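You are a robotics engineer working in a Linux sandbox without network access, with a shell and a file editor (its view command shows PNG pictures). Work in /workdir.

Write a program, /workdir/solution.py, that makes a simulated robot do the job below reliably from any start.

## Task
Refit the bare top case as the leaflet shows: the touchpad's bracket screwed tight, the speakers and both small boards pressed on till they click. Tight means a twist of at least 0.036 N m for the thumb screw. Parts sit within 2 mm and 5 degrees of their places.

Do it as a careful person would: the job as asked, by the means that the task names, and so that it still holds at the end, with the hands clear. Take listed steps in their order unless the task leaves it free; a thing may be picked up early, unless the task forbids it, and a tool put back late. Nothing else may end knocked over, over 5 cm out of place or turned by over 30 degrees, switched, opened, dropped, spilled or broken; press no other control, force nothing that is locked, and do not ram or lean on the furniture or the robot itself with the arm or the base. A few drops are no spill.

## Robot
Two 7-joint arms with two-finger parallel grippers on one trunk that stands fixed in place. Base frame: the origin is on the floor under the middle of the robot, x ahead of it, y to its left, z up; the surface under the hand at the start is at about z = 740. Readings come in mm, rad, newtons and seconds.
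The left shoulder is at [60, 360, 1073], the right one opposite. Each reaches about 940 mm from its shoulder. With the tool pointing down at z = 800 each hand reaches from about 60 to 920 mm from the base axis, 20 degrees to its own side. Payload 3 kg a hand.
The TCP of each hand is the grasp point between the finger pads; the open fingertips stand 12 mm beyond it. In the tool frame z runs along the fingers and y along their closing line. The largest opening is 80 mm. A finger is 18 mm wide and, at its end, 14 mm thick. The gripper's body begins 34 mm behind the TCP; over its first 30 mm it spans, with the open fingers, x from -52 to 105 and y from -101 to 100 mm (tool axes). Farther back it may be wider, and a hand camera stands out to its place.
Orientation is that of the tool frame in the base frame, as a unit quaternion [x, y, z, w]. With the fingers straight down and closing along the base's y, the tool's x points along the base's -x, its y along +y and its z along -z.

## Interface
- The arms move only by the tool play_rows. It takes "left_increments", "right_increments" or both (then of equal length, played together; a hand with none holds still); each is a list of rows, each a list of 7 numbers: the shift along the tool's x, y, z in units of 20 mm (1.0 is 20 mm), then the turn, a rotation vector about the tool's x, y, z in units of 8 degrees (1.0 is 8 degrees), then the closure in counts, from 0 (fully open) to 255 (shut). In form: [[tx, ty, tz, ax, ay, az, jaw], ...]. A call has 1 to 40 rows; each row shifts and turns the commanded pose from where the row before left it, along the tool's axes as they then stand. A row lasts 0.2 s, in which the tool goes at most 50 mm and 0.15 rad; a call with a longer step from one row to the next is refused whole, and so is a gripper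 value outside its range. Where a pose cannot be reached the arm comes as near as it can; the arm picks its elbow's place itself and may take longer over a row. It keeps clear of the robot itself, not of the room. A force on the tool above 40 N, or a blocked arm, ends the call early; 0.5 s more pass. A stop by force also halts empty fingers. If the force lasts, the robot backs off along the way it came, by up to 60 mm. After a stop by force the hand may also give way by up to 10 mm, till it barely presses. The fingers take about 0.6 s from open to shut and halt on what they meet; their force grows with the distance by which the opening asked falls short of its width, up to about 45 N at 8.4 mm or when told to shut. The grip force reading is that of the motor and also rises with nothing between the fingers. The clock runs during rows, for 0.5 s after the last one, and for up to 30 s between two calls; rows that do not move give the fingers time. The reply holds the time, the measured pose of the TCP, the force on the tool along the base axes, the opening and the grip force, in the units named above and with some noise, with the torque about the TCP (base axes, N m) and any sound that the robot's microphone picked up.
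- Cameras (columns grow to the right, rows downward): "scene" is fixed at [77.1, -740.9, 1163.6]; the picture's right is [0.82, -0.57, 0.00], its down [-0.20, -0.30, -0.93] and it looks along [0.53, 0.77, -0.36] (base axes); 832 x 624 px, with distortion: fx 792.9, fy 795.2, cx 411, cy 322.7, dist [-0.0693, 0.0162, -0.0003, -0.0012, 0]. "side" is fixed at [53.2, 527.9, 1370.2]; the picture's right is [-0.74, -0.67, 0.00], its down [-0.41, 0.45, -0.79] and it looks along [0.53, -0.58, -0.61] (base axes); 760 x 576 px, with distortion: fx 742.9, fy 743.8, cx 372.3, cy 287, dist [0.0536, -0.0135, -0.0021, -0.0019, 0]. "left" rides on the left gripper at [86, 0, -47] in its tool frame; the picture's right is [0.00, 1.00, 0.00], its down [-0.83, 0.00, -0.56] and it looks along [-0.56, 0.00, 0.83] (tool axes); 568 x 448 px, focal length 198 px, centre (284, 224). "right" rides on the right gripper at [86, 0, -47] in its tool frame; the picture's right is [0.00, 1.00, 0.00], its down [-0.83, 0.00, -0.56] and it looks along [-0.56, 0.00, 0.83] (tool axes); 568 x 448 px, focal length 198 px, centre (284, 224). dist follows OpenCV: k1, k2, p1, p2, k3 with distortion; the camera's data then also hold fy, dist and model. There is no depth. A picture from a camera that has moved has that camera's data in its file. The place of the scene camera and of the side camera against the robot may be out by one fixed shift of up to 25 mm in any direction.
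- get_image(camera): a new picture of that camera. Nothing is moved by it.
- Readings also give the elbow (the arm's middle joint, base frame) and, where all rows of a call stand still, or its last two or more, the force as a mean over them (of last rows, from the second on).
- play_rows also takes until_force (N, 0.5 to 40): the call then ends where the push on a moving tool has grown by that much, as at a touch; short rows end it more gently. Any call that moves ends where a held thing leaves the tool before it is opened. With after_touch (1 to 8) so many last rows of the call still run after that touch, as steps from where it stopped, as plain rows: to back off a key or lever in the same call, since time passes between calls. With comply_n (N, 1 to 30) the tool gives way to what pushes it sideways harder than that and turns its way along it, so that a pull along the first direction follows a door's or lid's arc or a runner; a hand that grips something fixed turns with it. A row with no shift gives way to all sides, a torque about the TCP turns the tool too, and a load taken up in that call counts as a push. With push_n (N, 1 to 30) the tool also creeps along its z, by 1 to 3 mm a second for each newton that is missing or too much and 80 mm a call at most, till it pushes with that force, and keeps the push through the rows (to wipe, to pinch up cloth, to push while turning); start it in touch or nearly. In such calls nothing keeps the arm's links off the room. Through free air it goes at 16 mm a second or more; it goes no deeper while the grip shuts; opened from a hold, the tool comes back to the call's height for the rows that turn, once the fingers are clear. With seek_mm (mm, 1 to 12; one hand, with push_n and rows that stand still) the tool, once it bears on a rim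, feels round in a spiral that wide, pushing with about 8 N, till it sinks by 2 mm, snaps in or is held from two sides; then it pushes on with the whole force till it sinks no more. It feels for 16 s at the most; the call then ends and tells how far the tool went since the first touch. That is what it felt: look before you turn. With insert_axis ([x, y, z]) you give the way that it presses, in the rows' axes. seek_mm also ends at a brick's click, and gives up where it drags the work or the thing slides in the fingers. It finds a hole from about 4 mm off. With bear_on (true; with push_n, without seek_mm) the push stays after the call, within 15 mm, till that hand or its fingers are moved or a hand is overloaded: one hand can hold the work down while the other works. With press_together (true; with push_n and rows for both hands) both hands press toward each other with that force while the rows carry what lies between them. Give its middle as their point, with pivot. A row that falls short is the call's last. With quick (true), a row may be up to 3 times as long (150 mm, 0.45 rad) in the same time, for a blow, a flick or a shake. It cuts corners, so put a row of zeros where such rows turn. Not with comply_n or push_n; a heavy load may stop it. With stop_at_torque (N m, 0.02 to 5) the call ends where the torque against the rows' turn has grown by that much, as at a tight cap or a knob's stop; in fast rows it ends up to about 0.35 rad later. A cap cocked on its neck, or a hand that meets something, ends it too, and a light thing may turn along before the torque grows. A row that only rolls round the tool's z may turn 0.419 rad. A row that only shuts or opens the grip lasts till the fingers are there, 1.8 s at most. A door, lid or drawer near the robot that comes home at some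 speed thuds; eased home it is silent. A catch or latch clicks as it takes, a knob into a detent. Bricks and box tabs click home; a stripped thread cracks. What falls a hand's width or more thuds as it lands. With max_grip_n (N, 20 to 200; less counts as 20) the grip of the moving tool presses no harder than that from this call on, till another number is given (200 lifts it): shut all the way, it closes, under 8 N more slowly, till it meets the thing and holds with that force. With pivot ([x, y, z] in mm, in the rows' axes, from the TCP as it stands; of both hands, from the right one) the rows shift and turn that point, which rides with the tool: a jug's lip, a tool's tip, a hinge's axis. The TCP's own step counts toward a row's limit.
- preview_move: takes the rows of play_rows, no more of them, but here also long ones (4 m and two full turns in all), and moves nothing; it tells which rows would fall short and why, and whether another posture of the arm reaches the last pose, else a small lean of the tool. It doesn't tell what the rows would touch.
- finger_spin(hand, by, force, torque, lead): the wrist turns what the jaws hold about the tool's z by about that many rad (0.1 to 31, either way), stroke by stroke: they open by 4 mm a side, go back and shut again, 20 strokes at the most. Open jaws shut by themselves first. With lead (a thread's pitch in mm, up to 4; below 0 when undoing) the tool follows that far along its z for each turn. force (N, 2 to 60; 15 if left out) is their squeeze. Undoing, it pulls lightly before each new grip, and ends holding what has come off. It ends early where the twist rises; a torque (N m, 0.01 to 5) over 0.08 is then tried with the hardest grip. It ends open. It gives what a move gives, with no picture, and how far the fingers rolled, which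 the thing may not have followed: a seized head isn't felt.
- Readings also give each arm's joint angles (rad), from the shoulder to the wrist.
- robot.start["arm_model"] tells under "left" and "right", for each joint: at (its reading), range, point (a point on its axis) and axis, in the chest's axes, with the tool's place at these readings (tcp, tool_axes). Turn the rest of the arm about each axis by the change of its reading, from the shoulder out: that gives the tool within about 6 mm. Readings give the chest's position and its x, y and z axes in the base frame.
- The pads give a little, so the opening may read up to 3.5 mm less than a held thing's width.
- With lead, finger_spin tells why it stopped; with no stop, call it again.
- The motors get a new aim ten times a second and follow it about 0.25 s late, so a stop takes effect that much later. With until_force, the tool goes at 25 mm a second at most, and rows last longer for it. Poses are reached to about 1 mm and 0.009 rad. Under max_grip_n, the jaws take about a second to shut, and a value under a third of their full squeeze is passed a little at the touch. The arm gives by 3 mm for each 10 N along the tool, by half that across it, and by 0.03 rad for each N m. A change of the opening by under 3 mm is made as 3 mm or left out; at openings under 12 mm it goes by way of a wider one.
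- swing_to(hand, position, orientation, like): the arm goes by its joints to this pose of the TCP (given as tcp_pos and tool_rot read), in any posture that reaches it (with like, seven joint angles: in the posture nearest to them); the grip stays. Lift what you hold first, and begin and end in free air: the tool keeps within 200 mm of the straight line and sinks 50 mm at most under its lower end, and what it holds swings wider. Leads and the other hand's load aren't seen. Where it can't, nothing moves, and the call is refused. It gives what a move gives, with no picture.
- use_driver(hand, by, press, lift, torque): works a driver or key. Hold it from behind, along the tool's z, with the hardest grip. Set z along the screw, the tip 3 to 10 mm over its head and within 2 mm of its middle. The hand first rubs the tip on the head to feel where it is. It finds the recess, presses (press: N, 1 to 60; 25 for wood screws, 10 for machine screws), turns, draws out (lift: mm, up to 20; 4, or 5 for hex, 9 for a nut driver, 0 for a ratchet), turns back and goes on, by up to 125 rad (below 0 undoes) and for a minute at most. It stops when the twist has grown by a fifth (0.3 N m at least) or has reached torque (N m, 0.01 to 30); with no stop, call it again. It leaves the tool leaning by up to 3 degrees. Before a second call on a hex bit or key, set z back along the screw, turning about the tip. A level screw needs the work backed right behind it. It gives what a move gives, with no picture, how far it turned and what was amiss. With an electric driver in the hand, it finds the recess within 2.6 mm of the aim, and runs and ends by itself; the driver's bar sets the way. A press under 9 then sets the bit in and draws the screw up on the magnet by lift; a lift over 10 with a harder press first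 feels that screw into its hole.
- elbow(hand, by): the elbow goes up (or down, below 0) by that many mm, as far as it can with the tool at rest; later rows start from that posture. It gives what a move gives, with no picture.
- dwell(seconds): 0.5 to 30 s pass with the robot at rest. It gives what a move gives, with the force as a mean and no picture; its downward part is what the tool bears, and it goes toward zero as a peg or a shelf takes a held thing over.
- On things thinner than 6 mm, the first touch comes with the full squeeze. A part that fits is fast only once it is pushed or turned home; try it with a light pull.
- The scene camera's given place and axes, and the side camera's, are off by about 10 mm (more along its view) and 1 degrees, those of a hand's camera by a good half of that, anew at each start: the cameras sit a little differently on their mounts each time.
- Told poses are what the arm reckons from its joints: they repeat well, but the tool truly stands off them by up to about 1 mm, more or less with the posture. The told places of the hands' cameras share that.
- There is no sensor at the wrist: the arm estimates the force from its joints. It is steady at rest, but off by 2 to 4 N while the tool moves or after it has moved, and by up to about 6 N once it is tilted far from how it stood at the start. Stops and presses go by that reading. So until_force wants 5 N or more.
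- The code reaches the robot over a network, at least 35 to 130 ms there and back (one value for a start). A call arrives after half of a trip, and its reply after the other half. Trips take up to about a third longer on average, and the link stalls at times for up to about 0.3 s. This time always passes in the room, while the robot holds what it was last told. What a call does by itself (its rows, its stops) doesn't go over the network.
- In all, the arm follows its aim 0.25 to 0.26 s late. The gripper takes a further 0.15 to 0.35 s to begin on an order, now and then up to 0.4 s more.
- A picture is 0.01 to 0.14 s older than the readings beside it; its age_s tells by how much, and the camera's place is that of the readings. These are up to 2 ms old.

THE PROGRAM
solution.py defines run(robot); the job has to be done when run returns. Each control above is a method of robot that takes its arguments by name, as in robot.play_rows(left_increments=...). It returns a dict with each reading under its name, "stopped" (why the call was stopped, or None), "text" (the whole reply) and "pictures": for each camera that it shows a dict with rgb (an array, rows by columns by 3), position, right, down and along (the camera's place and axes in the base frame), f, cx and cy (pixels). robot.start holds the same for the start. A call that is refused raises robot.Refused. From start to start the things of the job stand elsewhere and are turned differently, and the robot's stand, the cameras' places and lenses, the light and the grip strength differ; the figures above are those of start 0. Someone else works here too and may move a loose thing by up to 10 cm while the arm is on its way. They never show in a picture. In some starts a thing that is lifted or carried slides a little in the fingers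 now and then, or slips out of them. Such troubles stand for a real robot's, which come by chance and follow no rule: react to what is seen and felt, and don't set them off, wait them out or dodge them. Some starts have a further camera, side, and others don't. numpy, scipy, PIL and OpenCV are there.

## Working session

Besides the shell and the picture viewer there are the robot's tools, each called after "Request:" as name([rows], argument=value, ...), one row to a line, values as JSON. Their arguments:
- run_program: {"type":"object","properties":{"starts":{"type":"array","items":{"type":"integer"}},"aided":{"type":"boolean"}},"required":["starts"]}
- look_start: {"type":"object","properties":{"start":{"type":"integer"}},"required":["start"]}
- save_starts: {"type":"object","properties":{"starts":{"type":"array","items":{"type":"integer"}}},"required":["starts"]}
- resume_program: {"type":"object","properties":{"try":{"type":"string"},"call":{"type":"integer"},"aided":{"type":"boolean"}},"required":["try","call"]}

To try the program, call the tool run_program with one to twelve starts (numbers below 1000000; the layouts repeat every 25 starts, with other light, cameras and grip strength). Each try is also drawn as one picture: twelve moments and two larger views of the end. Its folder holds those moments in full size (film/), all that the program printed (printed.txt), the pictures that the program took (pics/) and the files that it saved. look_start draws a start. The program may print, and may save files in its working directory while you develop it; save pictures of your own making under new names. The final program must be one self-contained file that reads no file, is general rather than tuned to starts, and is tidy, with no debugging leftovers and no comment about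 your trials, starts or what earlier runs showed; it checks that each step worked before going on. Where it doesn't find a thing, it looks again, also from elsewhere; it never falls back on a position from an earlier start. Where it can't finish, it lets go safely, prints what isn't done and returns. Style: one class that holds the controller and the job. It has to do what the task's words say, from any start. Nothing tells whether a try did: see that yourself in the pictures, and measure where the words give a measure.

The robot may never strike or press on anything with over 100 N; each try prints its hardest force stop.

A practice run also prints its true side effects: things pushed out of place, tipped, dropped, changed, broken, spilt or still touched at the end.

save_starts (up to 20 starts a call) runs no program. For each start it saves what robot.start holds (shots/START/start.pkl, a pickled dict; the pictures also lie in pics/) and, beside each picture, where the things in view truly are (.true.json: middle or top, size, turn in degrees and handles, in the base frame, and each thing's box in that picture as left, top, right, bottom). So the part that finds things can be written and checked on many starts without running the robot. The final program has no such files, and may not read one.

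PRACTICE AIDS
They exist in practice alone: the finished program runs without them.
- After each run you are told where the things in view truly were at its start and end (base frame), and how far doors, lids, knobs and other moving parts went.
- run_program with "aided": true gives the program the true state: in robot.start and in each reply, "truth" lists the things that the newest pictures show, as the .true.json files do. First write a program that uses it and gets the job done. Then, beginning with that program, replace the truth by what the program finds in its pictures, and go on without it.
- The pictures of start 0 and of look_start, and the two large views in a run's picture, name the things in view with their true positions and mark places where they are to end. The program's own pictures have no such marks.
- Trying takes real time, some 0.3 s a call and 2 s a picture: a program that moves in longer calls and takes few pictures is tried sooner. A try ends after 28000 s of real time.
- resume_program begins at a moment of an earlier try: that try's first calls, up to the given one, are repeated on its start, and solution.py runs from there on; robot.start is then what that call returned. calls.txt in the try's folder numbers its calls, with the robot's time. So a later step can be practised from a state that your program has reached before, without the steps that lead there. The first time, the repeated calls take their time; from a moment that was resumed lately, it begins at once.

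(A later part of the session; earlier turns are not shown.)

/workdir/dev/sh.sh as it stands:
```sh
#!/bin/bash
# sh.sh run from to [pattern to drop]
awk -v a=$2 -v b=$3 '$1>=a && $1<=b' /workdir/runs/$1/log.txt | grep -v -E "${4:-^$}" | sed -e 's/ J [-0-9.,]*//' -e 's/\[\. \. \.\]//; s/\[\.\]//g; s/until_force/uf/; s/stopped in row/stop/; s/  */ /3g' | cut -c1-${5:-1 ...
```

```bash
cd /workdir; dev/sh.sh 021_start240 0 2000 '#|settle|  fit|screw_spots|height_over|refit|release|sits|come_down|lift|confirm|plan|make_room|recognise screw' 120 | awk '/thumb screw 4/{p=1} /left speaker/{p=0} p' | cut -c1-110 | head -90
```

```text
 850.3 persist thumb screw 4 f
 850.3  fasten <-68.2 -54.5 10.5 y0.0 t0.0>
 850.3   examine screw<-100.5 -380.8 3.2 y-0.1 t0.0>
 860.1    recognise -> <-100.9 -380.6 2.9 y-0.1 t0.0> 
 871.0   line_up <-68.2 -54.5 10.5 y0.0 t0.0>
 873.7   line_up !! RuntimeError('it has slipped out of the fingers')
 873.7  fasten !! RuntimeError('it has slipped out of the fingers')
 873.7  fasten <-68.2 -54.5 10.5 y0.0 t0.0>
 873.7   examine screw<-75.2 -119.1 -0.0 y15.3 t0.0>
 882.0   examine !! RuntimeError('it is not where it was seen')
 882.0  fasten !! RuntimeError('it is not where it was seen')
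 882.0  fasten <-68.2 -54.5 10.5 y0.0 t0.0>
 882.0   examine screw<13.5 147.3 1.4 y-0.1 t0.0>
 898.4   examine !! RuntimeError('it is not where it was seen')
 898.4   examine screw<64.7 -189.3 0.9 y0.1 t0.0>
 914.6   examine !! RuntimeError('it is not where it was seen')
 914.6   examine screw<-96.0 124.9 1.4 y-0.1 t0.0>
 932.0   examine !! RuntimeError('it is not where it was seen')
 932.0   examine screw<-136.8 317.5 0.9 y0.1 t0.0>
 947.2    recognise -> <-240.5 404.9 -6.4 y-179.9 t46.0> 
 961.5   examine !! RuntimeError('it is not where it was seen')
 961.5   examine screw<-95.9 -123.5 0.9 y0.1 t0.0>
 977.6   examine !! RuntimeError('it is not where it was seen')
 977.6   examine screw<73.7 -145.8 1.0 y0.1 t0.0>
 998.4   examine !! RuntimeError('it is not where it was seen')
 998.4   survey 
1065.0    find_leaflet [22]
1065.0    find_part speaker [22] [ 474.32 944.32 -312.28 551.72] 752.03 [5] -> [<-134.7 299.6 3.9 y-6.0 t0.0> 
1065.0    find_part speaker [22] [ 474.32 944.32 -312.28 551.72] 752.03 [6] -> [<-134.6 199.9 4.3 y7.9 t0.0> 0
1065.0    find_part port [22] [ 474.32 944.32 -312.28 551.72] 752.03 [7] -> [<-9.2 -304.6 3.9 y-0.0 t0.0> 0.79
1065.0    find_part bar [22] [ 474.32 944.32 -312.28 551.72] 752.03 [8] -> [<-104.3 -274.2 3.2 y2.1 t0.1> 0.69
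1065.0    find_part power [22] [ 474.32 944.32 -312.28 551.72] 752.03 [9] -> [<-9.3 -213.7 3.7 y-0.1 t0.0> 0.7
1065.0   examine screw<74.0 148.5 1.5 y-0.0 t0.0>
1108.8   examine !! RuntimeError('it is not where it was seen')
1108.8   examine screw<63.0 -303.2 1.4 y0.1 t0.0>
1127.5   examine !! RuntimeError('it is not where it was seen')
1127.5   examine screw<-141.9 211.5 1.5 y-0.0 t0.0>
1143.9   examine !! RuntimeError('it is not where it was seen')
1143.9   examine screw<-207.0 384.7 -6.7 y0.1 t0.0>
1157.2   examine !! RuntimeError('it is not where it was seen')
1157.2   examine screw<-139.1 186.9 1.3 y0.1 t0.0>
1172.0   examine !! RuntimeError('it is not where it was seen')
1172.0   examine screw<-140.8 315.9 1.3 y0.1 t0.0>
1184.5   examine !! RuntimeError('it is not where it was seen')
1184.5   examine screw<-193.3 -390.7 -6.7 y0.1 t0.0>
1204.2   examine !! RuntimeError('it is not where it was seen')
1204.2   examine screw<-131.6 -391.5 -6.5 y-0.0 t0.0>
1219.2    recognise -> <-15.6 -311.5 2.3 y-0.1 t46.0> 
1234.0   examine !! RuntimeError('it is not where it was seen')
1234.0   examine screw<-94.1 -391.5 -6.5 y-0.0 t0.0>
1246.2   examine !! RuntimeError('it is not where it was seen')
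1246.2   examine screw<-206.6 -341.9 -6.5 y-0.0 t0.0>
1259.5   examine !! RuntimeError('it is not where it was seen')
1259.5  fasten !! RuntimeError('no screw is in sight')
1275.6  fasten <-68.2 -54.5 10.5 y0.0 t0.0>
1275.6   survey 
1334.7    find_leaflet [22]
1334.7    find_part speaker [22] [ 474.47 944.47 -312.47 551.53] 752.37 [5] -> [<-134.7 199.9 4.0 y7.9 t0.0> 0
1334.7    find_part speaker [22] [ 474.47 944.47 -312.47 551.53] 752.37 [6] -> [<-134.5 300.1 3.7 y-6.2 t0.0> 
1334.7    find_part port [22] [ 474.47 944.47 -312.47 551.53] 752.37 [7] -> [<-9.1 -304.4 3.5 y0.1 t0.0> 0.82]
1334.7    find_part bar [22] [ 474.47 944.47 -312.47 551.53] 752.37 [8] -> [<-103.7 -274.4 2.9 y2.1 t8.1> 0.77
1334.7    find_part power [22] [ 474.47 944.47 -312.47 551.53] 752.37 [9] -> [<-9.3 -213.8 3.7 y0.1 t0.0> 0.83
1334.7   examine screw<-28.0 -22.5 10.0 y0.0 t0.0>
1376.3   examine !! RuntimeError('it is not where it was seen')
1376.3   examine screw<-28.0 21.0 10.0 y0.0 t0.0>
1395.4   examine !! RuntimeError('it is not where it was seen')
1395.4   examine screw<-129.2 322.7 1.5 y0.2 t0.0>
1408.7   examine !! RuntimeError('it is not where it was seen')
1408.7   examine screw<-60.9 16.9 10.1 y0.2 t0.0>
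1421.9   examine !! RuntimeError('it is not where it was seen')
1421.9   examine screw<111.2 -365.1 1.7 y0.2 t0.0>
1441.8   examine !! RuntimeError('it is not where it was seen')
1441.8   examine screw<-140.6 286.4 1.5 y0.0 t0.0>
1461.0   examine !! RuntimeError('it is not where it was seen')
1461.0   examine screw<-18.2 -208.0 1.6 y0.2 t0.0>
1476.5   examine !! RuntimeError('it is not where it was seen')
1476.5   examine screw<-22.5 -293.5 1.6 y0.2 t0.0>
1494.4   examine !! RuntimeError('it is not where it was seen')
1494.4   examine screw<-206.4 -171.1 -6.5 y0.0 t0.0>
1506.6    recognise -> <-89.3 -155.2 2.5 y-143.7 t46.0> 
1519.1    recognise -> <-87.4 -154.4 0.9 y-96.0 t46.0> 
1519.1   examine screw<-87.4 -154.4 0.9 y-96.0 t46.0>
1528.1    recognise -> <-87.4 -154.5 1.4 y-95.3 t46.0> 
1528.1   set_aside screw<-87.4 -154.5 1.4 y-95.3 t46.0>
1528.1    sweep screw<-87.4 -154.5 1.4 y-95.3 t46.0>
1551.2  fasten -> False 
1551.2  fasten <-68.2 -54.5 10.5 y0.0 t0.0>
1551.2   examine screw<-61.9 -179.9 1.4 y-95.3 t46.0>
1559.7    recognise -> <-72.7 -169.1 1.4 y-96.4 t46.0> 
1559.7   set_aside screw<-72.7 -169.1 1.4 y-96.4 t46.0>
```

```bash
cd /workdir && cp -r src src_v4 && wc -l src/* && ls dev && ls | head -50
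```

```text
   89 src/a_geometry.py
  138 src/b_shapes.py
  118 src/c_models.py
  314 src/d_vision.py
   61 src/e_grips.py
  808 src/f_class.py
 1528 total
ba.pkl
ba.py
ba2.pkl
ba2.py
base.py
cal.pkl
core.py
dims.py
ds.pkl
ds.py
ds0.pkl
ds1.pkl
e1.py
e2.py
e3.py
e4.py
e5.py
e6.py
e7.py
e8.py
e9.py
ex0.pkl
ex0.txt
ex1.pkl
ex1.txt
ey0.pkl
ey1.pkl
geo.py
harness.py
ik.py
lib.py
lib_old.py
mc1.txt
mc2.txt
mk7.py
models.py
mont.py
ns.py
ns0.pkl
ns1.pkl
ns_ev.py
p1.py
p2.py
p3.py
rect.py
rep.py
sh.sh
show.py
show.sh
show2.py
t1.py
t10.py
t11.py
t12.py
t13.py
t14.py
t15.py
t16.py
t17.py
t18.py
t19.py
t2.py
t20.py
t21.py
t22.py
t23.py
t23b.py
t24.py
t25.py
t26.py
t27.py
t28.py
t29.py
t3.py
t30.py
t31.py
t32.py
t33.py
t34.py
t35.py
t36.py
t37.py
t38.py
t4.py
t5.py
t6.py
t7.py
t8.py
t9.py
tp22.pkl
v1.py
build.sh
dev
lst.py
pics
runs
shots
solution.py
src
src_v1
src_v2
src_v3
src_v4
start0
```

```bash
cd /workdir && cat src/f_class.py
```

```text
# ---------------------------------------------------------------- the controller and the job

WIDE, HOVER = 80, 25
GENTLE, FIRM = 20, 200
ATTEMPTS = 12
QUICK_STROKES = 18
# Places of the left hand (x, y, z, yaw, lean) for looking at the case from far to near, and round the job board's rim.
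LOOKOUTS = [(-40, 290, 150, 0, 15), (25, 250, 125, -70, 0), (-60, 20, 130, 0, 15), (-50, 0, 75, 0, 0), (-50, 0, 75, -120, 0)]
OUTPOSTS = [(-10, 180, 85, 0, 0), (110, 170, 85, 0, 10), (110, 360, 90, 0, 10), (-30, 380, 90, 10, 10),
            (-170, 350, 90, 0, 0), (-170, 120, 90, 0, 0)]


class Refit:
    """Drives both arms through the leaflet's steps. A mishap raises RuntimeError, and the step begins anew."""

    def __init__(self, robot):
        self.robot, self.reading = robot, robot.start
        self.shoulder = {hand: np.add(robot.start["chest position"], robot.start["arm_model"][hand]["point"][0])
                         for hand in SIDE}
        self.aim = {hand: self.told(hand) for hand in SIDE}
        self.opening = dict.fromkeys(SIDE, WIDE)
        self.mount, self.case_seen_by = {}, {}
        self.case = self.leaflet = self.held = None
        self.things, self.spots, self.blanks, self.failures = [], [], [], []
        self.surveys = 0

    # ------------------------------------------------------------ the job

    def run(self):
        before, after = ([(name, partial(self.install, kind, level(*seat))) for name, kind, seat in parts]
                         for parts in (STEPS_BEFORE_SCREWS, STEPS_AFTER_SCREWS))
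        screws = [(f"thumb screw {number}", partial(self.fasten, level(*hole, SCREW_STARTED)))
                  for number, hole in enumerate(HOLES, 1)]
        steps = [("finding the case", self.get_ready)] + before + screws + after
        while steps and self.persist(*steps[0]):
            steps.pop(0)
        self.persist("clearing the hands", self.retire)
        print("Not done: " + ", ".join(name for name, _ in steps) if steps else "The top case is refitted.")

    def persist(self, name, step):
        """Try a step until it says that it is done."""
        for _ in range(ATTEMPTS):
            try:
                self.let_go()
                for hand in SIDE:
                    self.unwind(hand)
                if step():
                    return True
            except (RuntimeError, self.robot.Refused) as mishap:
                print(f"{name}: {mishap}")
        return False

    def fail(self, tool, mishap):
        """Give a step up, and shun from now on the pose of the tool at which it went wrong."""
        self.failures.append(tool)
        raise RuntimeError(mishap)

    def get_ready(self):
        self.find_case()
        self.survey()
        self.find_screws()
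        return True

    def retire(self):
        for hand in SIDE if self.case is not None else ():
            self.cross(hand, self.parking(hand))
        return True

    def install(self, kind, seat):
        """Put a part on its seat, and press it on if it is one that clicks."""
        part, grips, targets = self.part_for(kind, seat), part_grips(kind), [(self.case @ seat, 0)]
        self.make_room(part, seat)
        plan = self.plan(part, grips, targets)
        self.examine(part, plan and plan.hand)
        seated = self.sits(part, seat)
        if not part.attached and (kind.clicks or not seated):
            plan = self.plan(part, grips, targets)
            if not plan:
                self.set_aside(part)
                return False
            self.take(part, plan)
            if not seated:
                self.lift(plan.hand)
                self.lower_onto(seat)
            if kind.clicks:
                self.press_on(seat)
            self.release()
            self.examine(part, plan.hand)
        part.done = self.sits(part, seat)
        if not part.done:
            raise RuntimeError("it does not sit in its place")
        return True

    def lower_onto(self, seat):
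        hand, kind = self.held.hand, self.held.kind
        travel = 3.5 if kind.clicks else 1.8
        self.line_up(seat)
        self.feel(hand, (0, 0, -kind.depth - 6))
        if self.height_over(seat) > travel:
            self.push(hand, 10)
        if self.height_over(seat) > travel:
            self.push(hand, 10, seek_mm=2.5)
        if self.height_over(seat) > travel and not self.held.attached:
            raise RuntimeError("it does not go down onto its seat")

    def press_on(self, seat):
        """Press the held part harder and harder until it clicks."""
        part = self.held
        for force in (16, 26, 35):
            if not part.attached:
                self.feel(part.hand, (0, 0, -16), force, speed=1.2)
        part.attached = part.attached or self.height_over(seat) < 0.8
        if not part.attached:
            self.release()
            raise RuntimeError("it does not click")

    def sits(self, part, seat):
        """Whether a part that has just been examined lies on a seat."""
        if apart(part.pose, self.case @ seat) < 10:
            self.refit_case(part.hand, part.views)
        error, slack = inverse(self.case @ seat) @ part.pose, 2 if part.attached else 1
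        turned = wrapped(heading(error), 180 if part.kind.symmetric else 360)
        return max(apart(error, np.eye(4)) / 1.8, abs(error[2, 3]) / 1.7, abs(turned) / 3.5, tilt(error) / 4.5) < slack

    def fasten(self, hole):
        """Start a screw in a hole and turn it tight."""
        screw = self.screw_for(hole)
        if not screw.attached:
            self.make_room(screw, hole)
            self.examine(screw)
            plan = posture(screw.pose) == UPRIGHT and self.plan(screw, driving_grips(), [(self.case @ hole, 0)])
            if not plan:
                self.set_aside(screw)
                return False
            self.pick(screw, plan)
            self.line_up(hole)
            if not self.feel(plan.hand, (0, 0, -11), speed=1.5) or not -2.5 < self.height_over(hole) < 1.7:
                raise RuntimeError("it does not go into its hole")
            self.run_down()
        tight = self.tighten(screw)
        height = self.head_height(screw.hand, hole)
        screw.attached = tight if height is None else height < SCREW_STARTED - 1.3
        screw.done = tight and screw.attached
        if not screw.done:
            raise RuntimeError("it is not tight yet" if screw.attached else "its thread has not taken")
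        screw.pose = raised(self.case @ hole, SCREW_TIGHT - SCREW_STARTED)
        return True

    def run_down(self):
        """Turn the held screw most of its way in, by quarter turns that keep the fingers off the pins."""
        screw, hand = self.held, self.held.hand
        too_low = max(0, 9.7 - screw.grip.tool[2, 3])
        axis = raised(self.aim[hand], too_low)
        screw.pose, screw.axis = self.told(hand) @ inverse(screw.grip.tool), inverse(self.case) @ axis
        self.held, screw.attached, misses = None, True, 0
        self.play(hand, [(axis @ level(0, 0, too_low, angle), 0) for angle in (22.5, 45)])
        for stroke in range(QUICK_STROKES):
            depth = max(too_low, stroke / 8)
            back = [(axis @ level(0, 0, depth, angle), 14.5) for angle in np.linspace(45, -45, 5)]
            forth = [(axis @ level(0, 0, depth + step / 32, 22.5 * step - 45), 0) for step in range(5)]
            misses += self.play(hand, back + forth) or not self.holds(hand, screw.grip)
            if misses > 1:
                break

    def tighten(self, screw):
        """Turn a started screw on until it takes the twist; tells whether it did."""
        hand, start = screw.hand, self.case_seen_by[screw.hand] @ screw.axis @ level(0, 0, 2.4, -43)
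        if np.linalg.norm(self.aim[hand][:3, 3] - start[:3, 3]) > 5:
            self.opening[hand] = 15
            self.travel(hand, raised(start, HOVER))
        self.jaws(hand, 15)
        for _ in range(16):
            self.move(hand, start, speed=8)
            self.note(self.robot.finger_spin(hand=hand, by=1.5, force=15, torque=0.055, lead=0.5))
            self.aim[hand], self.opening[hand] = self.told(hand), max(15, self.width(hand))
            tight = "rose to the torque" in self.reading["text"]
            if tight or "hold nothing" in self.reading["text"]:
                break
        self.withdraw(hand)
        return tight

    # ------------------------------------------------------------ making room

    def make_room(self, newcomer, seat):
        """Set aside what lies on a seat or where the fingers will be."""
        room = Record(pose=self.case @ seat, form=newcomer.form)
        for thing in self.loose():
            for _ in range(4):
                footprint = moved(thing.pose, underside(thing.form)) * (1, 1, 0) + (0, 0, room.pose[2, 3])
                if thing is not newcomer and clearance([room], footprint) < 23:
                    self.examine(thing)
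                    self.set_aside(thing)

    def set_aside(self, thing):
        """Bring a thing to the free strip that both hands reach; a screw is stood upright on the way if it can be."""
        if thing.form is not SCREW:
            ways = [(part_grips(thing.kind, skews), UPRIGHT) for skews in ([0], (-12, 12, -24, 24))]
        else:
            angle = posture(thing.pose)
            ways = [(head_grips(angle), angle)]
            if angle == LEANING:
                ways.insert(0, (head_grips(angle, squarely=True), UPRIGHT))
            elif angle != UPRIGHT and (plan := self.plan(thing, shank_grips(angle))):
                self.pick(thing, plan)
                self.hand_over()
                return self.put_down()
        for grips, angle in ways:
            if plan := self.plan(thing, grips, self.free_places(thing, angle)):
                self.pick(thing, plan)
                return self.set_down(plan.target)
        if thing.form is not SCREW:
            raise RuntimeError("no grip reaches the part")
        self.sweep(thing)

    def hand_over(self):
        """Pass a screw that is held by its shank to the other hand, which takes it by its head."""
        screw, giver = self.held, self.held.hand
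        taker, grasp = OTHER[giver], driving_grips()[0]
        for angle, height in ((60, 40), (60, 60), (LYING, 105)):
            x, _, z = moved(self.case, (-150, 0, height))
            place = level(x, 0, z, 90 * SIDE[taker]) @ tipped(angle)
            points = moved(place, np.vstack([moved(each.tool, hand_points(0, 24)) for each in (screw.grip, grasp)]))
            if clearance(self.obstacles(), points) > 25:
                break
        self.travel(giver, place @ screw.grip.tool)
        meeting = self.told(giver) @ inverse(screw.grip.tool) @ grasp.tool
        self.opening[taker] = 24
        self.cross(taker, meeting @ level(0, 0, -60))
        self.settle(taker, meeting @ level(0, 0, -10))
        self.feel(taker, 10 * meeting[:3, 2])
        self.jaws(taker, 0, max_grip_n=GENTLE)
        if self.holds(taker, grasp):
            screw.hand, screw.grip, screw.angle = taker, grasp, UPRIGHT
        empty = OTHER[screw.hand]
        self.jaws(empty, 20)
        self.move(empty, shifted(self.aim[empty], (0, 60 * SIDE[empty], 0)), speed=15)
        if screw.hand == taker:
            self.refit_grip(self.look(taker), (-18, -12, -6, 0, 6, 12, 18))

    def sweep(self, screw):
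        """Push a screw that no grip reaches to a more open or a nearer place."""
        obstacles, middle, options = self.obstacles(screw), self.resting(screw)[:3, 3], []
        ground, tools = surface(self.floors(), middle[:2]), pushers()
        for hand, direction in product(SIDE, range(0, 360, 15)):
            frame = level(*middle, direction)
            starts = frame @ tools
            costs = self.effort(hand, starts, (0, 0), obstacles)
            for distance in (15, 30, 45):
                shift = distance * frame[:3, 0]
                lane = moved(frame, cloud(range(3, distance), (-3, 3), [0]))[:, :2]
                before, after = (max(0, self.wrist(hand, pose(at, pointing(0)))[0] - 690) for at in (middle, middle + shift))
                if surface(obstacles, lane).max() > ground + 1 or after > before:
                    break
                costs = np.maximum(costs, self.effort(hand, shifted(starts, shift), (0, 0), obstacles))
                uneven = np.abs(surface(obstacles, grid(around(shifted(frame, shift * 0.8), 24), 2)) - ground) > 1
                total = costs + distance / 30 + 20 * uneven.mean() + after / 4 + tools[:, 2, 3] / 3 + np.abs(tools[:, 1, 3]) / 5
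                options.append((total.min(), hand, starts[total.argmin()], shift))
        cost, hand, start, shift = min(options, key=lambda option: option[0], default=[np.inf] * 4)
        if cost == np.inf:
            raise RuntimeError("the fingers cannot get at the screw")
        self.opening[hand] = 0
        self.travel(hand, raised(start, HOVER))
        self.come_down(hand, start)
        self.feel(hand, shift, 10)
        screw.pose = shifted(screw.pose, shift * 0.8)
        self.move(hand, shifted(self.aim[hand], -4 * shift / np.linalg.norm(shift)), speed=4)
        self.withdraw(hand)

    def free_places(self, thing, angle):
        """Poses, each with a cost, at which a thing tipped by an angle can rest on the strip before the case.

        A screw is best turned so that it would roll along the strip and not off it.
        """
        height = MAT + (SCREW_HEIGHT[angle] if thing.form is SCREW else 0)
        places = [level(x, y, height, yaw) @ tipped(angle)
                  for x, y, yaw in product((-175, -150), range(-180, 181, 30), range(-180, 180, 30))]
        points = carried(places, underside(thing.form))
        gaps = clearance(self.obstacles(thing)[1:], moved(self.case, points * (1, 1, 0) + (0, 0, MAT)))
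        options = []
        for place, gap, nearest in zip(places, gaps, points[..., 0].min(1)):
            if gap > 8 and nearest > -198:
                turned = 2.5 * abs(place[0, 1]) if thing.form is SCREW else abs(heading(place)) / 30
                options.append((self.case @ place, (40 - gap) / 5 + abs((self.case @ place)[1, 3]) / 100 + turned))
        return sorted(options, key=lambda option: option[1])[:72]

    # ------------------------------------------------------------ finding things

    def find_case(self):
        for place in ((420, 200, 1000), (480, 280, 1040), None):
            fits = [fit(CASE, guess, [view], (20, 20, 10, 1.5, 1.5, 5), (6, 4, 3, 2, 1.5))
                    for view in map(self.look, SIDE)
                    for guess in search(CASE, (BENCH_HEIGHT - BENCH, 0.5), [view], (350, 950, -400, 400), range(0, 360, 4), 4, 3)]
            found, support = best_of(fits)
            if support > 0.5:
                self.case = level(*found[:2, 3], BENCH_HEIGHT - BENCH, heading(found))
                return
            for hand in SIDE if place else ():
                self.move(hand, pose(np.multiply(place, (1, SIDE[hand], 1)), pointing(0)))
        raise RuntimeError("the case is not in sight")
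< truncated lines 300-526 >
...tch, twist = self.wrist(hand, tool)
        if stretch > 713 or twist > 157 or apart(tool, self.parking(OTHER[hand])) < 330:
            return np.inf
        return twist / 200 + max(0, twist - 110) / 20 + max(0, stretch - 680) / 10 + tilt(tool[:3, :3] @ DOWN) / 8

    def within_reach(self, hand, tool):
        """A pose drawn up or toward the shoulder until the arm reaches it and the hand is clear of the room."""
        inward = (self.shoulder[hand] - tool[:3, 3]) * (1, 1, 0)
        shifts = np.array([share * inward + (0, 0, up) for share, up in product(np.arange(0, 0.4, 0.02), (0, 30, 60, 100))])
        costs = self.effort(hand, [shifted(tool, shift) for shift in shifts], (WIDE, WIDE), self.obstacles(), 20)
        return shifted(tool, shifts[np.argmin(costs + np.linalg.norm(shifts, axis=1) / 40)])

    def effort(self, hand, tools, jaws, obstacles, margin=6):
        """The cost of each tool pose: its strain, earlier failures, and the room for the jaws between two openings."""
        tools, failed = np.array(tools), 0
        for failure in self.failures:
            alike = np.abs((tools[:, :3, 1:3] * failure[:3, 1:3]).sum(1))
            failed += (alike > (0.94, 0.98)).all(1) & (np.linalg.norm((tools - failure)[:, :2, 3], axis=1) < 8)
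        costs = np.array([self.strain(hand, tool) for tool in tools]) + np.where(failed < 2, 5 * failed, np.inf)
        able = np.isfinite(costs)
        if able.any():
            gaps = clearance(obstacles, carried(tools[able], hand_points(*jaws)))
            costs[able] += np.where(gaps > margin / 6, np.maximum(margin - gaps, 0) / 2, np.inf)
        return costs

    def plan(self, thing, grips, targets=None):
        """The easiest hand and grip that take a thing to one of the targets (poses with costs), or None."""
        best, obstacles, place = None, self.obstacles(thing), self.resting(thing)
        for hand in SIDE:
            tools = [place @ each.spin @ each.tool for each in grips]
            costs = self.effort(hand, tools, (grips[0].width, grips[0].opening), obstacles)
            costs += np.array([each.cost for each in grips]) + (hand != thing.hand)
            for index in np.argsort(costs)[:3000 // len(targets or [None])]:
                if costs[index] < (best.cost if best else np.inf):
                    target, cost = (None, 0) if targets is None else self.best_target(hand, grips[index], targets, obstacles)
                    if costs[index] + cost < (best.cost if best else np.inf):
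                        best = Record(hand=hand, grip=grips[index], target=target, cost=costs[index] + cost)
        return best

    def best_target(self, hand, grasp, targets, obstacles):
        if not targets:
            return None, np.inf
        costs = self.effort(hand, [target @ grasp.tool for target, _ in targets], (grasp.width, grasp.opening), obstacles)
        costs += [cost for _, cost in targets]
        return targets[costs.argmin()][0], costs.min()

    # ------------------------------------------------------------ taking and leaving

    def pick(self, thing, plan):
        self.take(thing, plan)
        self.lift(plan.hand)

    def take(self, thing, plan):
        """Close the fingers on a thing where it lies."""
        hand, grasp = plan.hand, Record(**vars(plan.grip))
        if thing.hand != hand:
            thing.hand, thing.views = self.close_views(hand, thing.pose[:3, 3], 2)
        self.opening[hand] = grasp.opening
        self.travel(hand, raised(thing.pose @ grasp.spin @ grasp.tool, HOVER))
        self.confirm(thing, self.look(hand))
        goal = self.resting(thing) @ grasp.spin @ grasp.tool
        self.come_down(hand, goal @ level(grasp.entry, 0, 0))
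        if grasp.entry:
            self.move(hand, self.aim[hand] @ level(-grasp.entry - 0.7, 0, 0), speed=1)
        self.jaws(hand, 0, max_grip_n=GENTLE if thing.form is SCREW else FIRM)
        if not self.holds(hand, grasp):
            self.fail(goal, "the fingers have missed it")
        if not grasp.entry:
            grasp.tool = grasp.tool @ nudge(six_of(inverse(goal) @ self.told(hand)) * (1, 0, 1, 0, 1, 0))
        self.held, thing.grip = thing, grasp
        thing.angle = posture(thing.pose) if thing.form is SCREW else UPRIGHT

    def come_down(self, hand, goal):
        """Lower open fingers to a pose, making sure that nothing is in their way."""
        self.settle(hand, raised(goal, 10))
        for gain in (1, 0.5):
            rest = self.told(hand)[2, 3] - goal[2, 3]
            if rest > 0.6:
                self.feel(hand, (0, 0, -gain * rest))
        if self.told(hand)[2, 3] - goal[2, 3] > 1.5:
            self.fail(goal, "the fingers have met something")

    def lift(self, hand):
        """Raise the held thing, unless something holds it fast."""
        if self.feel(hand, (0, 0, 12), 15, speed=4):
            self.release()
            raise RuntimeError("it is held fast")
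        self.move(hand, raised(self.aim[hand], HOVER - 12), speed=12)

    def line_up(self, seat):
        """Bring the held thing just over its seat, by what the camera shows of both."""
        thing, hand = self.held, self.held.hand
        for height, approach in ((HOVER, self.travel), (thing.kind.depth + 3, partial(self.move, speed=8))):
            approach(hand, raised(self.case @ seat @ thing.grip.tool, height))
            view = self.look(hand)
            self.refit_grip(view)
            self.refit_case(hand, [view])
        self.settle(hand, raised(self.case @ seat @ thing.grip.tool, height), np.abs(thing.form.solids[:, 3]).max())

    def height_over(self, seat):
        return (self.told(self.held.hand) @ inverse(self.held.grip.tool))[2, 3] - (self.case @ seat)[2, 3]

    def set_down(self, target):
        hand, goal = self.held.hand, target @ self.held.grip.tool
        self.travel(hand, raised(goal, HOVER))
        self.move(hand, raised(goal, 6), speed=10)
        self.feel(hand, (0, 0, -11), speed=1.5)
        self.release()

    def put_down(self):
        """Set the held thing on the free strip, or else right below the hand."""
        thing, hand = self.held, self.held.hand
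        target, cost = self.best_target(hand, thing.grip, self.free_places(thing, thing.angle), self.obstacles())
        if cost < np.inf:
            return self.set_down(target)
        self.feel(hand, (0, 0, self.case[2, 3] + BENCH - self.told(hand)[2, 3]))
        self.release()

    def release(self):
        """Open the fingers; at a part only a little at first, until they are well above the case's rim."""
        thing, hand, self.held = self.held, self.held.hand, None
        thing.pose = self.told(hand) @ inverse(thing.grip.tool)
        self.jaws(hand, thing.grip.width + 2)
        if thing.form is not SCREW:
            self.move(hand, raised(self.aim[hand], 4), speed=2)
        self.jaws(hand, thing.grip.opening)
        self.withdraw(hand)

    def withdraw(self, hand):
        self.resume(hand)
        self.move(hand, raised(self.aim[hand], HOVER), speed=10)

    def let_go(self):
        """Leave both hands empty and above the work."""
        for hand in SIDE if self.case is not None else ():
            is_low = self.told(hand)[2, 3] < self.case[2, 3] + 32
            if self.held and self.held.hand == hand and self.held.attached:
                self.release()
            elif self.held and self.held.hand == hand:
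                if is_low:
                    self.lift(hand)
                self.put_down()
            elif is_low:
                self.jaws(hand, min(max(self.opening[hand], self.width(hand) + 7), WIDE))
                self.withdraw(hand)

    # ------------------------------------------------------------ moving

    def parking(self, hand):
        return pose((350, 500 * SIDE[hand], 990), pointing(-10 * SIDE[hand]))

    def is_parked(self, hand):
        return apart(self.aim[hand], self.parking(hand)) < 20

    def unwind(self, hand):
        """Park an arm whose elbow has wandered to the side, in a posture like the one that it began with."""
        if self.case is not None and abs(self.reading[f"{hand}_joint angles"][2]) > 1:
            parking = self.parking(hand)
            with suppress(RuntimeError):
                self.cross(hand, parking)
            if self.told(hand)[2, 3] > parking[2, 3] - 110:
                self.note(self.robot.swing_to(hand=hand, position=parking[:3, 3].tolist(),
                                              orientation=Rotation.from_matrix(parking[:3, :3]).as_quat().tolist(),
                                              like=self.robot.start[f"{hand}_joint angles"]))
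                self.aim[hand] = self.told(hand)

    def travel(self, hand, goal):
        """Take a hand to a pose, with the other one out of its way."""
        if not self.is_parked(OTHER[hand]):
            self.cross(OTHER[hand], self.parking(OTHER[hand]))
        self.cross(hand, goal)

    def cross(self, hand, goal):
        """Take a hand to a pose by the lowest way that is clear."""
        start, obstacles = self.aim[hand], self.obstacles()
        points = hand_points(*sorted((self.width(hand), max(self.opening[hand], self.width(hand)))))
        laden = self.held and self.held.hand == hand
        if laden:
            points = np.vstack([points, moved(inverse(self.held.grip.tool), underside(self.held.form))])
        routes = [[start, goal]]
        for back, height in product((0, 90), (50, 70, 100, 150, 200)):
            a, b = (raised(end, max(0, self.case[2, 3] + height - end[2, 3])) for end in (start, goal))
            routes.append([start, a, shifted(a, (-back, 0, 0)), shifted(b, (-back, 0, 0)), b, goal])
        wanted, tried = min(20, clearance(obstacles, carried([start, goal], points)).min() - 1), []
        for route in routes:
            tools = [tool for a, b in zip(route, route[1:]) for tool in self.path(hand, a, b, 15)]
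            tried.append((route, clearance(obstacles, carried(tools, points)).min()))
            if tried[-1][1] >= wanted:
                break
        route, _ = best_of(tried)
        self.move(hand, *[b for a, b in zip(route, route[1:]) if not np.allclose(a, b)], goal, speed=30 if laden else 45)
        self.resume(hand)

    def path(self, hand, start, goal, speed):
        """Poses from one to another, a row apart, that keep the wrist within its range and end gently."""
        ends = []
        for tool in (start, goal):
            yaw = self.yaw(hand, tool)
            ends.append(np.r_[tool[:3, 3], yaw, six_of(pose(rotation=tool[:3, :3] @ DOWN @ turn(0, 0, -yaw)))[3:]])
        change = ends[1] - ends[0]
        rows = max(np.linalg.norm(change[:3]) / speed, np.linalg.norm(change[3:]) / 7.8)
        count = math.ceil(rows - 0.3)
        shares = np.minimum(np.arange(1, count + 2) / (count + 0.3), 1)
        return [pose(at[:3], turn(*at[4:]) @ turn(0, 0, at[3]) @ DOWN) for at in ends[0] + np.outer(shares, change)]

    def move(self, hand, *goals, speed=45, **options):
        tools = [tool for a, b in zip((self.aim[hand], *goals), goals) for tool in self.path(hand, a, b, speed)]
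        if self.play(hand, [(tool, self.opening[hand]) for tool in tools], **options) and not options:
            self.fail(goals[-1], f"the {hand} arm has not arrived")

    def settle(self, hand, goal, lever=0):
        """Go to a pose and correct what the arm falls short; with a lever, also its turn about the vertical."""
        self.move(hand, goal, speed=10)
        for gain in (0.8, 0.4):
            aim, told = self.aim[hand], self.told(hand)
            shift, swing = goal[:3, 3] - told[:3, 3], (lever > 0) * heading(goal @ inverse(told))
            if np.linalg.norm(shift * (1, 1, 0.4)) > 0.4 or lever * math.radians(abs(swing)) > 0.4:
                self.move(hand, pose(aim[:3, 3] + gain * shift, turn(0, 0, gain * swing) @ aim[:3, :3]), speed=10)

    def feel(self, hand, shift, force=6, speed=2.5):
        """Shift a hand until the force on it has grown by so much; tells whether it did."""
        start, direction = self.aim[hand], np.divide(shift, np.linalg.norm(shift))
        self.move(hand, shifted(start, shift), speed=speed, until_force=force)
        if self.reading["stopped"]:
            self.aim[hand] = shifted(start, direction * (direction @ (self.told(hand) - start)[:3, 3]))
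        return bool(self.reading["stopped"])

    def push(self, hand, force, **options):
        self.play(hand, [(self.aim[hand], self.opening[hand])] * 8, push_n=force, insert_axis=list(-self.aim[hand][2, :3]), **options)
        self.aim[hand] = pose(self.told(hand)[:3, 3], self.aim[hand][:3, :3])

    def jaws(self, hand, opening, **options):
        self.play(hand, [(self.aim[hand], opening)] * 3, **options)

    def resume(self, hand):
        """Go on from where a hand is, if that is clearly not where it was sent."""
        aim, told = self.aim[hand], self.told(hand)
        error = six_of(inverse(aim) @ told)
        if np.linalg.norm(error[3:]) > 1.5:
            self.aim[hand] = told
        elif np.linalg.norm(error[:3]) > 1.5:
            self.aim[hand] = pose(told[:3, 3], aim[:3, :3])

    def play(self, hand, steps, **options):
        """Play a row for each pose and opening; tells whether the robot stopped early or fell short."""
        for first in range(0, len(steps), 40):
            rows, aim = [], self.aim[hand]
            for tool, opening in steps[first:first + 40]:
                step = six_of(inverse(aim) @ tool) / (20, 20, 20, 8, 8, 8)
                rows.append(step.round(6).tolist() + [round(255 * (1 - opening / WIDE))])
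                aim = tool
            self.note(self.robot.play_rows(**{f"{hand}_increments": rows}, **options))
            halted = self.reading["stopped"] or np.abs(six_of(inverse(aim) @ self.told(hand))).max() > 6
            self.aim[hand], self.opening[hand] = self.told(hand) if halted else aim, opening
            self.check_load()
            if halted:
                return True
        return False

    def check_load(self):
        thing = self.held
        if thing and not self.holds(thing.hand, thing.grip):
            below = self.told(thing.hand) @ inverse(thing.grip.tool)
            self.held, thing.pose = None, level(*below[:2, 3], self.case[2, 3], heading(below))
            raise RuntimeError("it has slipped out of the fingers")

    def note(self, reading):
        self.reading = reading
        if self.held and self.held.form is not SCREW and self.held.kind.clicks and "snap" in reading["text"]:
            self.held.attached = True

    def holds(self, hand, grasp):
        return 0.75 * grasp.width - 1 < self.width(hand) < grasp.width + 2.5

    def width(self, hand):
        return self.reading[f"{hand}_grip_width"]

    def told(self, hand):
        return pose(self.reading[f"{hand}_tcp_pos"], Rotation.from_quat(self.reading[f"{hand}_tool_rot"]).as_matrix())


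def run(robot):
    Refit(robot).run()
```

```bash
cd /workdir && sed -n 298,530p src/f_class.py
```

```text
                self.move(hand, pose(np.multiply(place, (1, SIDE[hand], 1)), pointing(0)))
        raise RuntimeError("the case is not in sight")

    def survey(self):
        """Look the job board over with both hands, each time from other places, and note what lies where."""
        ahead, inward, lower, swing = [(0, 0, 0, 0), (40, -40, 20, -30), (-40, 60, 20, 30)][self.surveys % 3]
        self.surveys += 1
        views = []
        for hand, side in SIDE.items():
            own, self.opening[hand] = [], WIDE
            for x, y, z, yaw, lean in LOOKOUTS + OUTPOSTS:
                place = pose((x + ahead, side * (y - inward * (y > 100)), max(z - lower, 65)), pointing(side * (yaw + swing), lean))
                self.travel(hand, self.within_reach(hand, self.case @ place))
                own.append(self.look(hand))
            if hand not in self.mount:
                mount, case, support = calibrate(own[:len(LOOKOUTS)], self.case)
                if support < 0.6:
                    raise RuntimeError(f"the {hand} camera does not show the case clearly")
                self.mount[hand], self.case = mount, case
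            views += [mounted(view, self.mount[hand]) for view in own]
            self.refit_case(hand, nearest_views(own, self.case[:3, 3]))
        self.things = [thing for thing in self.things if thing.done or thing.attached or thing.form is SCREW]
        self.find_leaflet(views)
        area = np.repeat(self.case[:2, 3], 2) + (-250, 220, -432, 432)
        for kind in (BRACKET, TOUCHPAD, SPEAKER, SPEAKER, PORT_BOARD, BAR, POWER_BOARD):
            if sum(thing.kind is kind for thing in self.things) < 1 + (kind is SPEAKER):
                found, support = find_part(kind, views, area, self.case[2, 3], self.things)
                if support > 0.5:
                    self.add(kind, found)
        self.spots = self.screw_spots(views, area, 10)

    def find_leaflet(self, views):
        area = np.repeat(self.case[:2, 3], 2) + (155, 280, -200, 200)
        fits = [fit(LEAFLET, guess, views, (9, 9, 1, 0.1, 0.1, 3), (8, 6, 4, 2, 1.5))
                for guess in search(LEAFLET, (self.case[2, 3] + BENCH, 0), views, area, range(-20, 21), 3, 8)]
        found, support = best_of(each for each in fits if each[0][0, 3] > area[0])
        if support > 0.5:
            self.leaflet = Record(pose=found, form=LEAFLET_ROOM)

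    def screw_spots(self, views, area, count, searched=None):
        """Places in an area that may hold a screw and are not taken by a known thing, the likeliest first."""
        points = grid(area, 1.5)
        points = np.dstack([points, surface(self.floors(), points) + 6])
        darkness = dark_spots(views, points)
        for blank in self.blanks:
            darkness[np.linalg.norm(points[..., :2] - blank[:2, 3], axis=2) < 9] *= 0.6
        known = [thing for thing in self.obstacles(searched)[1:] if not any(thing is floor for floor in self.floors())]
        spots = [(points[i, j], darkness[i, j]) for i, j in peaks(darkness, 5, 80)
                 if clearance(known, points[None, i, j] - (0, 0, 5)) > 1.2][:2 * count]
        rated = [(spot, dark + fit_screw(nearest_views(views, spot), spot, self.floors())[1]) for spot, dark in spots]
        return [spot for spot, _ in sorted(rated, key=lambda item: -item[1])[:count]]

    def find_screws(self):
        """Look closely at the likely spots until all screws are known."""
        while self.spots and sum(thing.form is SCREW for thing in self.things) < len(HOLES):
            spot = pose(self.spots.pop(0))
            if all(apart(spot, thing.pose) > 9 for thing in self.things):
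                try:
                    self.examine(self.add(THUMB_SCREW, spot))
                except RuntimeError:
                    self.blanks.append(spot)

    def add(self, kind, place):
        self.things.append(Record(kind=kind, form=kind.form, pose=place, hand=None, views=[], done=False, attached=False))
        return self.things[-1]

    def loose(self, kind=None):
        return [thing for thing in self.things if not thing.done and (kind is None or thing.kind is kind)]

    def part_for(self, kind, seat):
        """A loose part of a kind; of two, the one that lies farther to the seat's side."""
        if not self.loose(kind):
            self.survey()
        if not self.loose(kind):
            raise RuntimeError("the part is not in sight")
        return max(self.loose(kind), key=lambda part: part.pose[1, 3] * seat[1, 3])

    def screw_for(self, hole):
        """The loose screw that is nearest to a hole."""
        self.find_screws()
        if not self.loose(THUMB_SCREW):
            self.survey()
            self.find_screws()
        if not self.loose(THUMB_SCREW):
            raise RuntimeError("no screw is in sight")
        return min(self.loose(THUMB_SCREW), key=lambda screw: apart(screw.pose, self.case @ hole))

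    def examine(self, thing, hand=None):
        """Measure a thing from close by. Follow it if it has been moved, and forget it if it is gone."""
        for _ in range(5):
            expected = thing.pose
            thing.hand, thing.views = self.close_views(hand, expected[:3, 3], 3 if thing.form is SCREW else 2)
            thing.pose, hand = self.recognise(thing), None
            if thing.pose is None:
                break
            if apart(thing.pose, expected) < 20:
                return
        self.things = [other for other in self.things if other is not thing]
        raise RuntimeError("it is not where it was seen")

    def recognise(self, thing):
        """The pose of a thing in its views, at or near where it was; None if they do not show it."""
        others, area = [other for other in self.things if other is not thing], around(thing.pose, 130)
        if thing.form is SCREW:
            found, score = fit_screw(thing.views, thing.pose[:3, 3], self.floors())
            if score < 0.62:
                fits = [fit_screw(thing.views, spot, self.floors()) for spot in self.screw_spots(thing.views, area, 3, thing)]
                fits = [(place, merit - 0.13 * (apart(place, thing.pose) > 20)) for place, merit in fits]
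                found, score = best_of([(found, score)] + fits)
            return found if score > 0.52 and all(apart(found, other.pose) > 7 for other in others) else None
        found, support = fit_part(thing.kind, thing.pose, thing.views, others)
        if support < 0.7:
            found, support = best_of([(found, support), find_part(thing.kind, thing.views, area, self.case[2, 3], others)])
        return found if support > 0.55 else None

    def close_views(self, hand, point, count):
        """The hand that has looked at a point from several sides, and its views."""
        tools = [pose(point + (0, 0, height) - back * pointing(yaw)[:, 0], pointing(yaw))
                 for yaw, back, height in product(range(0, 360, 20), (45, 0, -45, -90, -130), (40, 65, 100))]
        rays = np.array([(tool @ CAMERA)[:3, 3] - point for tool in tools])
        distances = np.linalg.norm(rays, axis=1)
        costs = {each: self.effort(each, tools, (WIDE, WIDE), self.obstacles(), 20) + distances / 20 for each in SIDE}
        hand = hand or min(SIDE, key=lambda each: costs[each].min() + 0.5 * self.is_parked(each))
        costs, views, self.opening[hand] = costs[hand], [], WIDE
        if costs.min() == np.inf:
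            raise RuntimeError("it lies out of reach")
        for _ in range(count):
            swings = np.array([self.yaw(hand, tool) for tool in tools]) - self.yaw(hand, self.aim[hand])
            best = np.argmin(costs + np.abs(swings) / 80)
            self.travel(hand, tools[best])
            views.append(self.look(hand))
            angles = np.degrees(np.arccos(np.clip(rays @ rays[best] / distances / distances[best], -1, 1)))
            costs = costs + np.maximum(45 - angles, 0) / 5
        return hand, views

    def confirm(self, thing, view):
        """Refine a thing's pose with one more view, and make sure that it still lies there."""
        others = [other for other in self.things if other is not thing]
        views, spread = thing.views + [view], (2, 2, 2, 0.3, 0.3, 2)
        if thing.form is SCREW:
            views, spread = list(map(brightened, views)), screw_spread(thing.pose)
        found, _ = fit(thing.form, thing.pose, views, spread, (3, 2, 1.5, 1.5), others)
        if apart(found, thing.pose) > 3 or fit(thing.form, found, views[-1:], [0.2] * 6, (1.5, 1.5), others)[1] < 0.3:
            raise RuntimeError("it has been moved")
        thing.pose = found

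    def head_height(self, hand, hole):
        """How high a screw's head stands over the case's floor at a hole; None if none is seen."""
        _, views = self.close_views(hand, (self.case @ hole)[:3, 3], 2)
        self.refit_case(hand, views)
        found, support = best_of(fit(SCREW_HEAD, raised(self.case @ hole, lift), views, (0.5, 0.5, 1, 0.1, 0.1, 0.1), (2, 1.5, 1.5))
                                 for lift in (-3, -2, -1, 0, 1))
        return (inverse(self.case) @ found)[2, 3] if support > 0.4 else None

    def refit_case(self, hand, views):
        """Measure the case anew in views of one hand, since each arm reckons its place a little differently."""
        measure = partial(fit, CASE, views=views, spread=(1.5, 1.5, 0.6, 0.02, 0.02, 0.3), blockers=self.things)
        found, support = measure(self.case, reaches=(2, 2, 1.5, 1.5))
        if support < 0.72:
            guesses = search(CASE, (self.case[2, 3], 0.5), views, around(self.case, 50), heading(self.case) + np.arange(-4, 5), 2, 2)
            slid = best_of(map(measure, guesses + [self.case]))
            found, support = slid if slid[1] > max(0.7, support + 0.15) else (found, support)
        if support < 0.4:
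            raise RuntimeError("the case is not where it was")
        self.case_seen_by[hand] = found
        self.reckon_like(hand)

    def reckon_like(self, hand):
        """Take the case, with what is fitted to it, to lie where a hand has last seen it."""
        case = self.case_seen_by.get(hand, self.case)
        for thing in self.things:
            if thing.done or thing.attached:
                thing.pose = case @ inverse(self.case) @ thing.pose
        self.case = case

    def refit_grip(self, view, tips=(0,)):
        """Measure how the held thing sits in the fingers, where it may have slid; a screw may be tipped by one of tips."""
        thing, tool = self.held, self.told(self.held.hand)
        guess, axes = tool @ inverse(thing.grip.tool), np.abs(thing.grip.tool[:3, :3])
        measure = partial(fit, thing.form, views=[view], spread=np.r_[axes @ (0.3, 0.1, 0.8), 0.2, 0.2, 0.2], reaches=(3, 2, 1.5, 1.5))
        found, support = measure(guess)
        if thing.form is SCREW:
            slid = best_of(measure(guess @ level(0, 0, lift) @ tipped(angle)) for lift, angle in product((-1.5, 0, 1.5), tips))
        else:
            slid = measure(guess, spread=np.r_[axes @ (3, 0.1, 3), axes @ (0.2, 5, 0.2)], reaches=(8, 6, 4, 3, 2, 1.5, 1.5))
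        found, support = slid if slid[1] > support + 0.1 else (found, support)
        if support < 0.3 or thing.form is SCREW and not 7.5 < (inverse(found) @ tool)[2, 3] < 12.5:
            raise RuntimeError("it has slid in the fingers")
        thing.pose, thing.grip.tool = found, inverse(found) @ tool

    def look(self, hand):
        self.reckon_like(hand)
        picture = self.robot.get_image(camera=hand)["pictures"][hand]
        return view_of(picture, self.told(hand)[:3, 3], self.width(hand), self.mount.get(hand, np.eye(4)))

    # ------------------------------------------------------------ planning

    def floors(self):
        """What a screw may rest on."""
        return [Record(pose=self.case, form=GROUND)] + [thing for thing in self.things if thing.done and thing.kind is BRACKET]

    def obstacles(self, but=None):
        """All that a hand may run into, the ground first."""
        leaflet = self.leaflet or Record(pose=self.case @ level(150, 0, BENCH), form=UNSEEN_LEAFLET_ROOM)
        fixed = [Record(pose=self.case, form=GROUND), Record(pose=self.case, form=FIXTURES), leaflet]
        return fixed + [thing for thing in self.things if thing is not but and thing is not self.held]

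    def resting(self, thing):
        """A thing's pose, lifted out of its floor if it was measured a little too low."""
        least = surface(self.floors(), thing.pose[:2, 3]) + (SCREW_HEIGHT[posture(thing.pose)] if thing.form is SCREW else 0)
        return raised(thing.pose, np.clip(least - thing.pose[2, 3], 0, 1.5))

    def easy_yaw(self, hand, tool):
        """The yaw at which the wrist is in the middle of its range."""
        x, y, _ = tool[:3, 3] - self.shoulder[hand]
        return math.degrees(math.atan2(y, x)) - SIDE[hand] * min(45, 90 - tilt(tool[:3, :3] @ DOWN))

    def yaw(self, hand, tool):
        easy = self.easy_yaw(hand, tool)
        return easy + wrapped(heading(tool[:3, :3] @ DOWN) - easy)

    def wrist(self, hand, tool):
        """How far the wrist is from the shoulder, and how far it is twisted from the middle of its range."""
        x, y, z = moved(inverse(tool), self.shoulder[hand]) + (0, 0, 207)
        return math.hypot(z, math.hypot(x, y) - 88), abs(wrapped(math.degrees(math.atan2(y, x)) + 45 * SIDE[hand]))

    def strain(self, hand, tool):
        """How awkward a pose is for an arm; infinite if it is out of reach."""
        stretch, twist = self.wrist(hand, tool)
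        if stretch > 713 or twist > 157 or apart(tool, self.parking(OTHER[hand])) < 330:
            return np.inf
        return twist / 200 + max(0, twist - 110) / 20 + max(0, stretch - 680) / 10 + tilt(tool[:3, :3] @ DOWN) / 8
```

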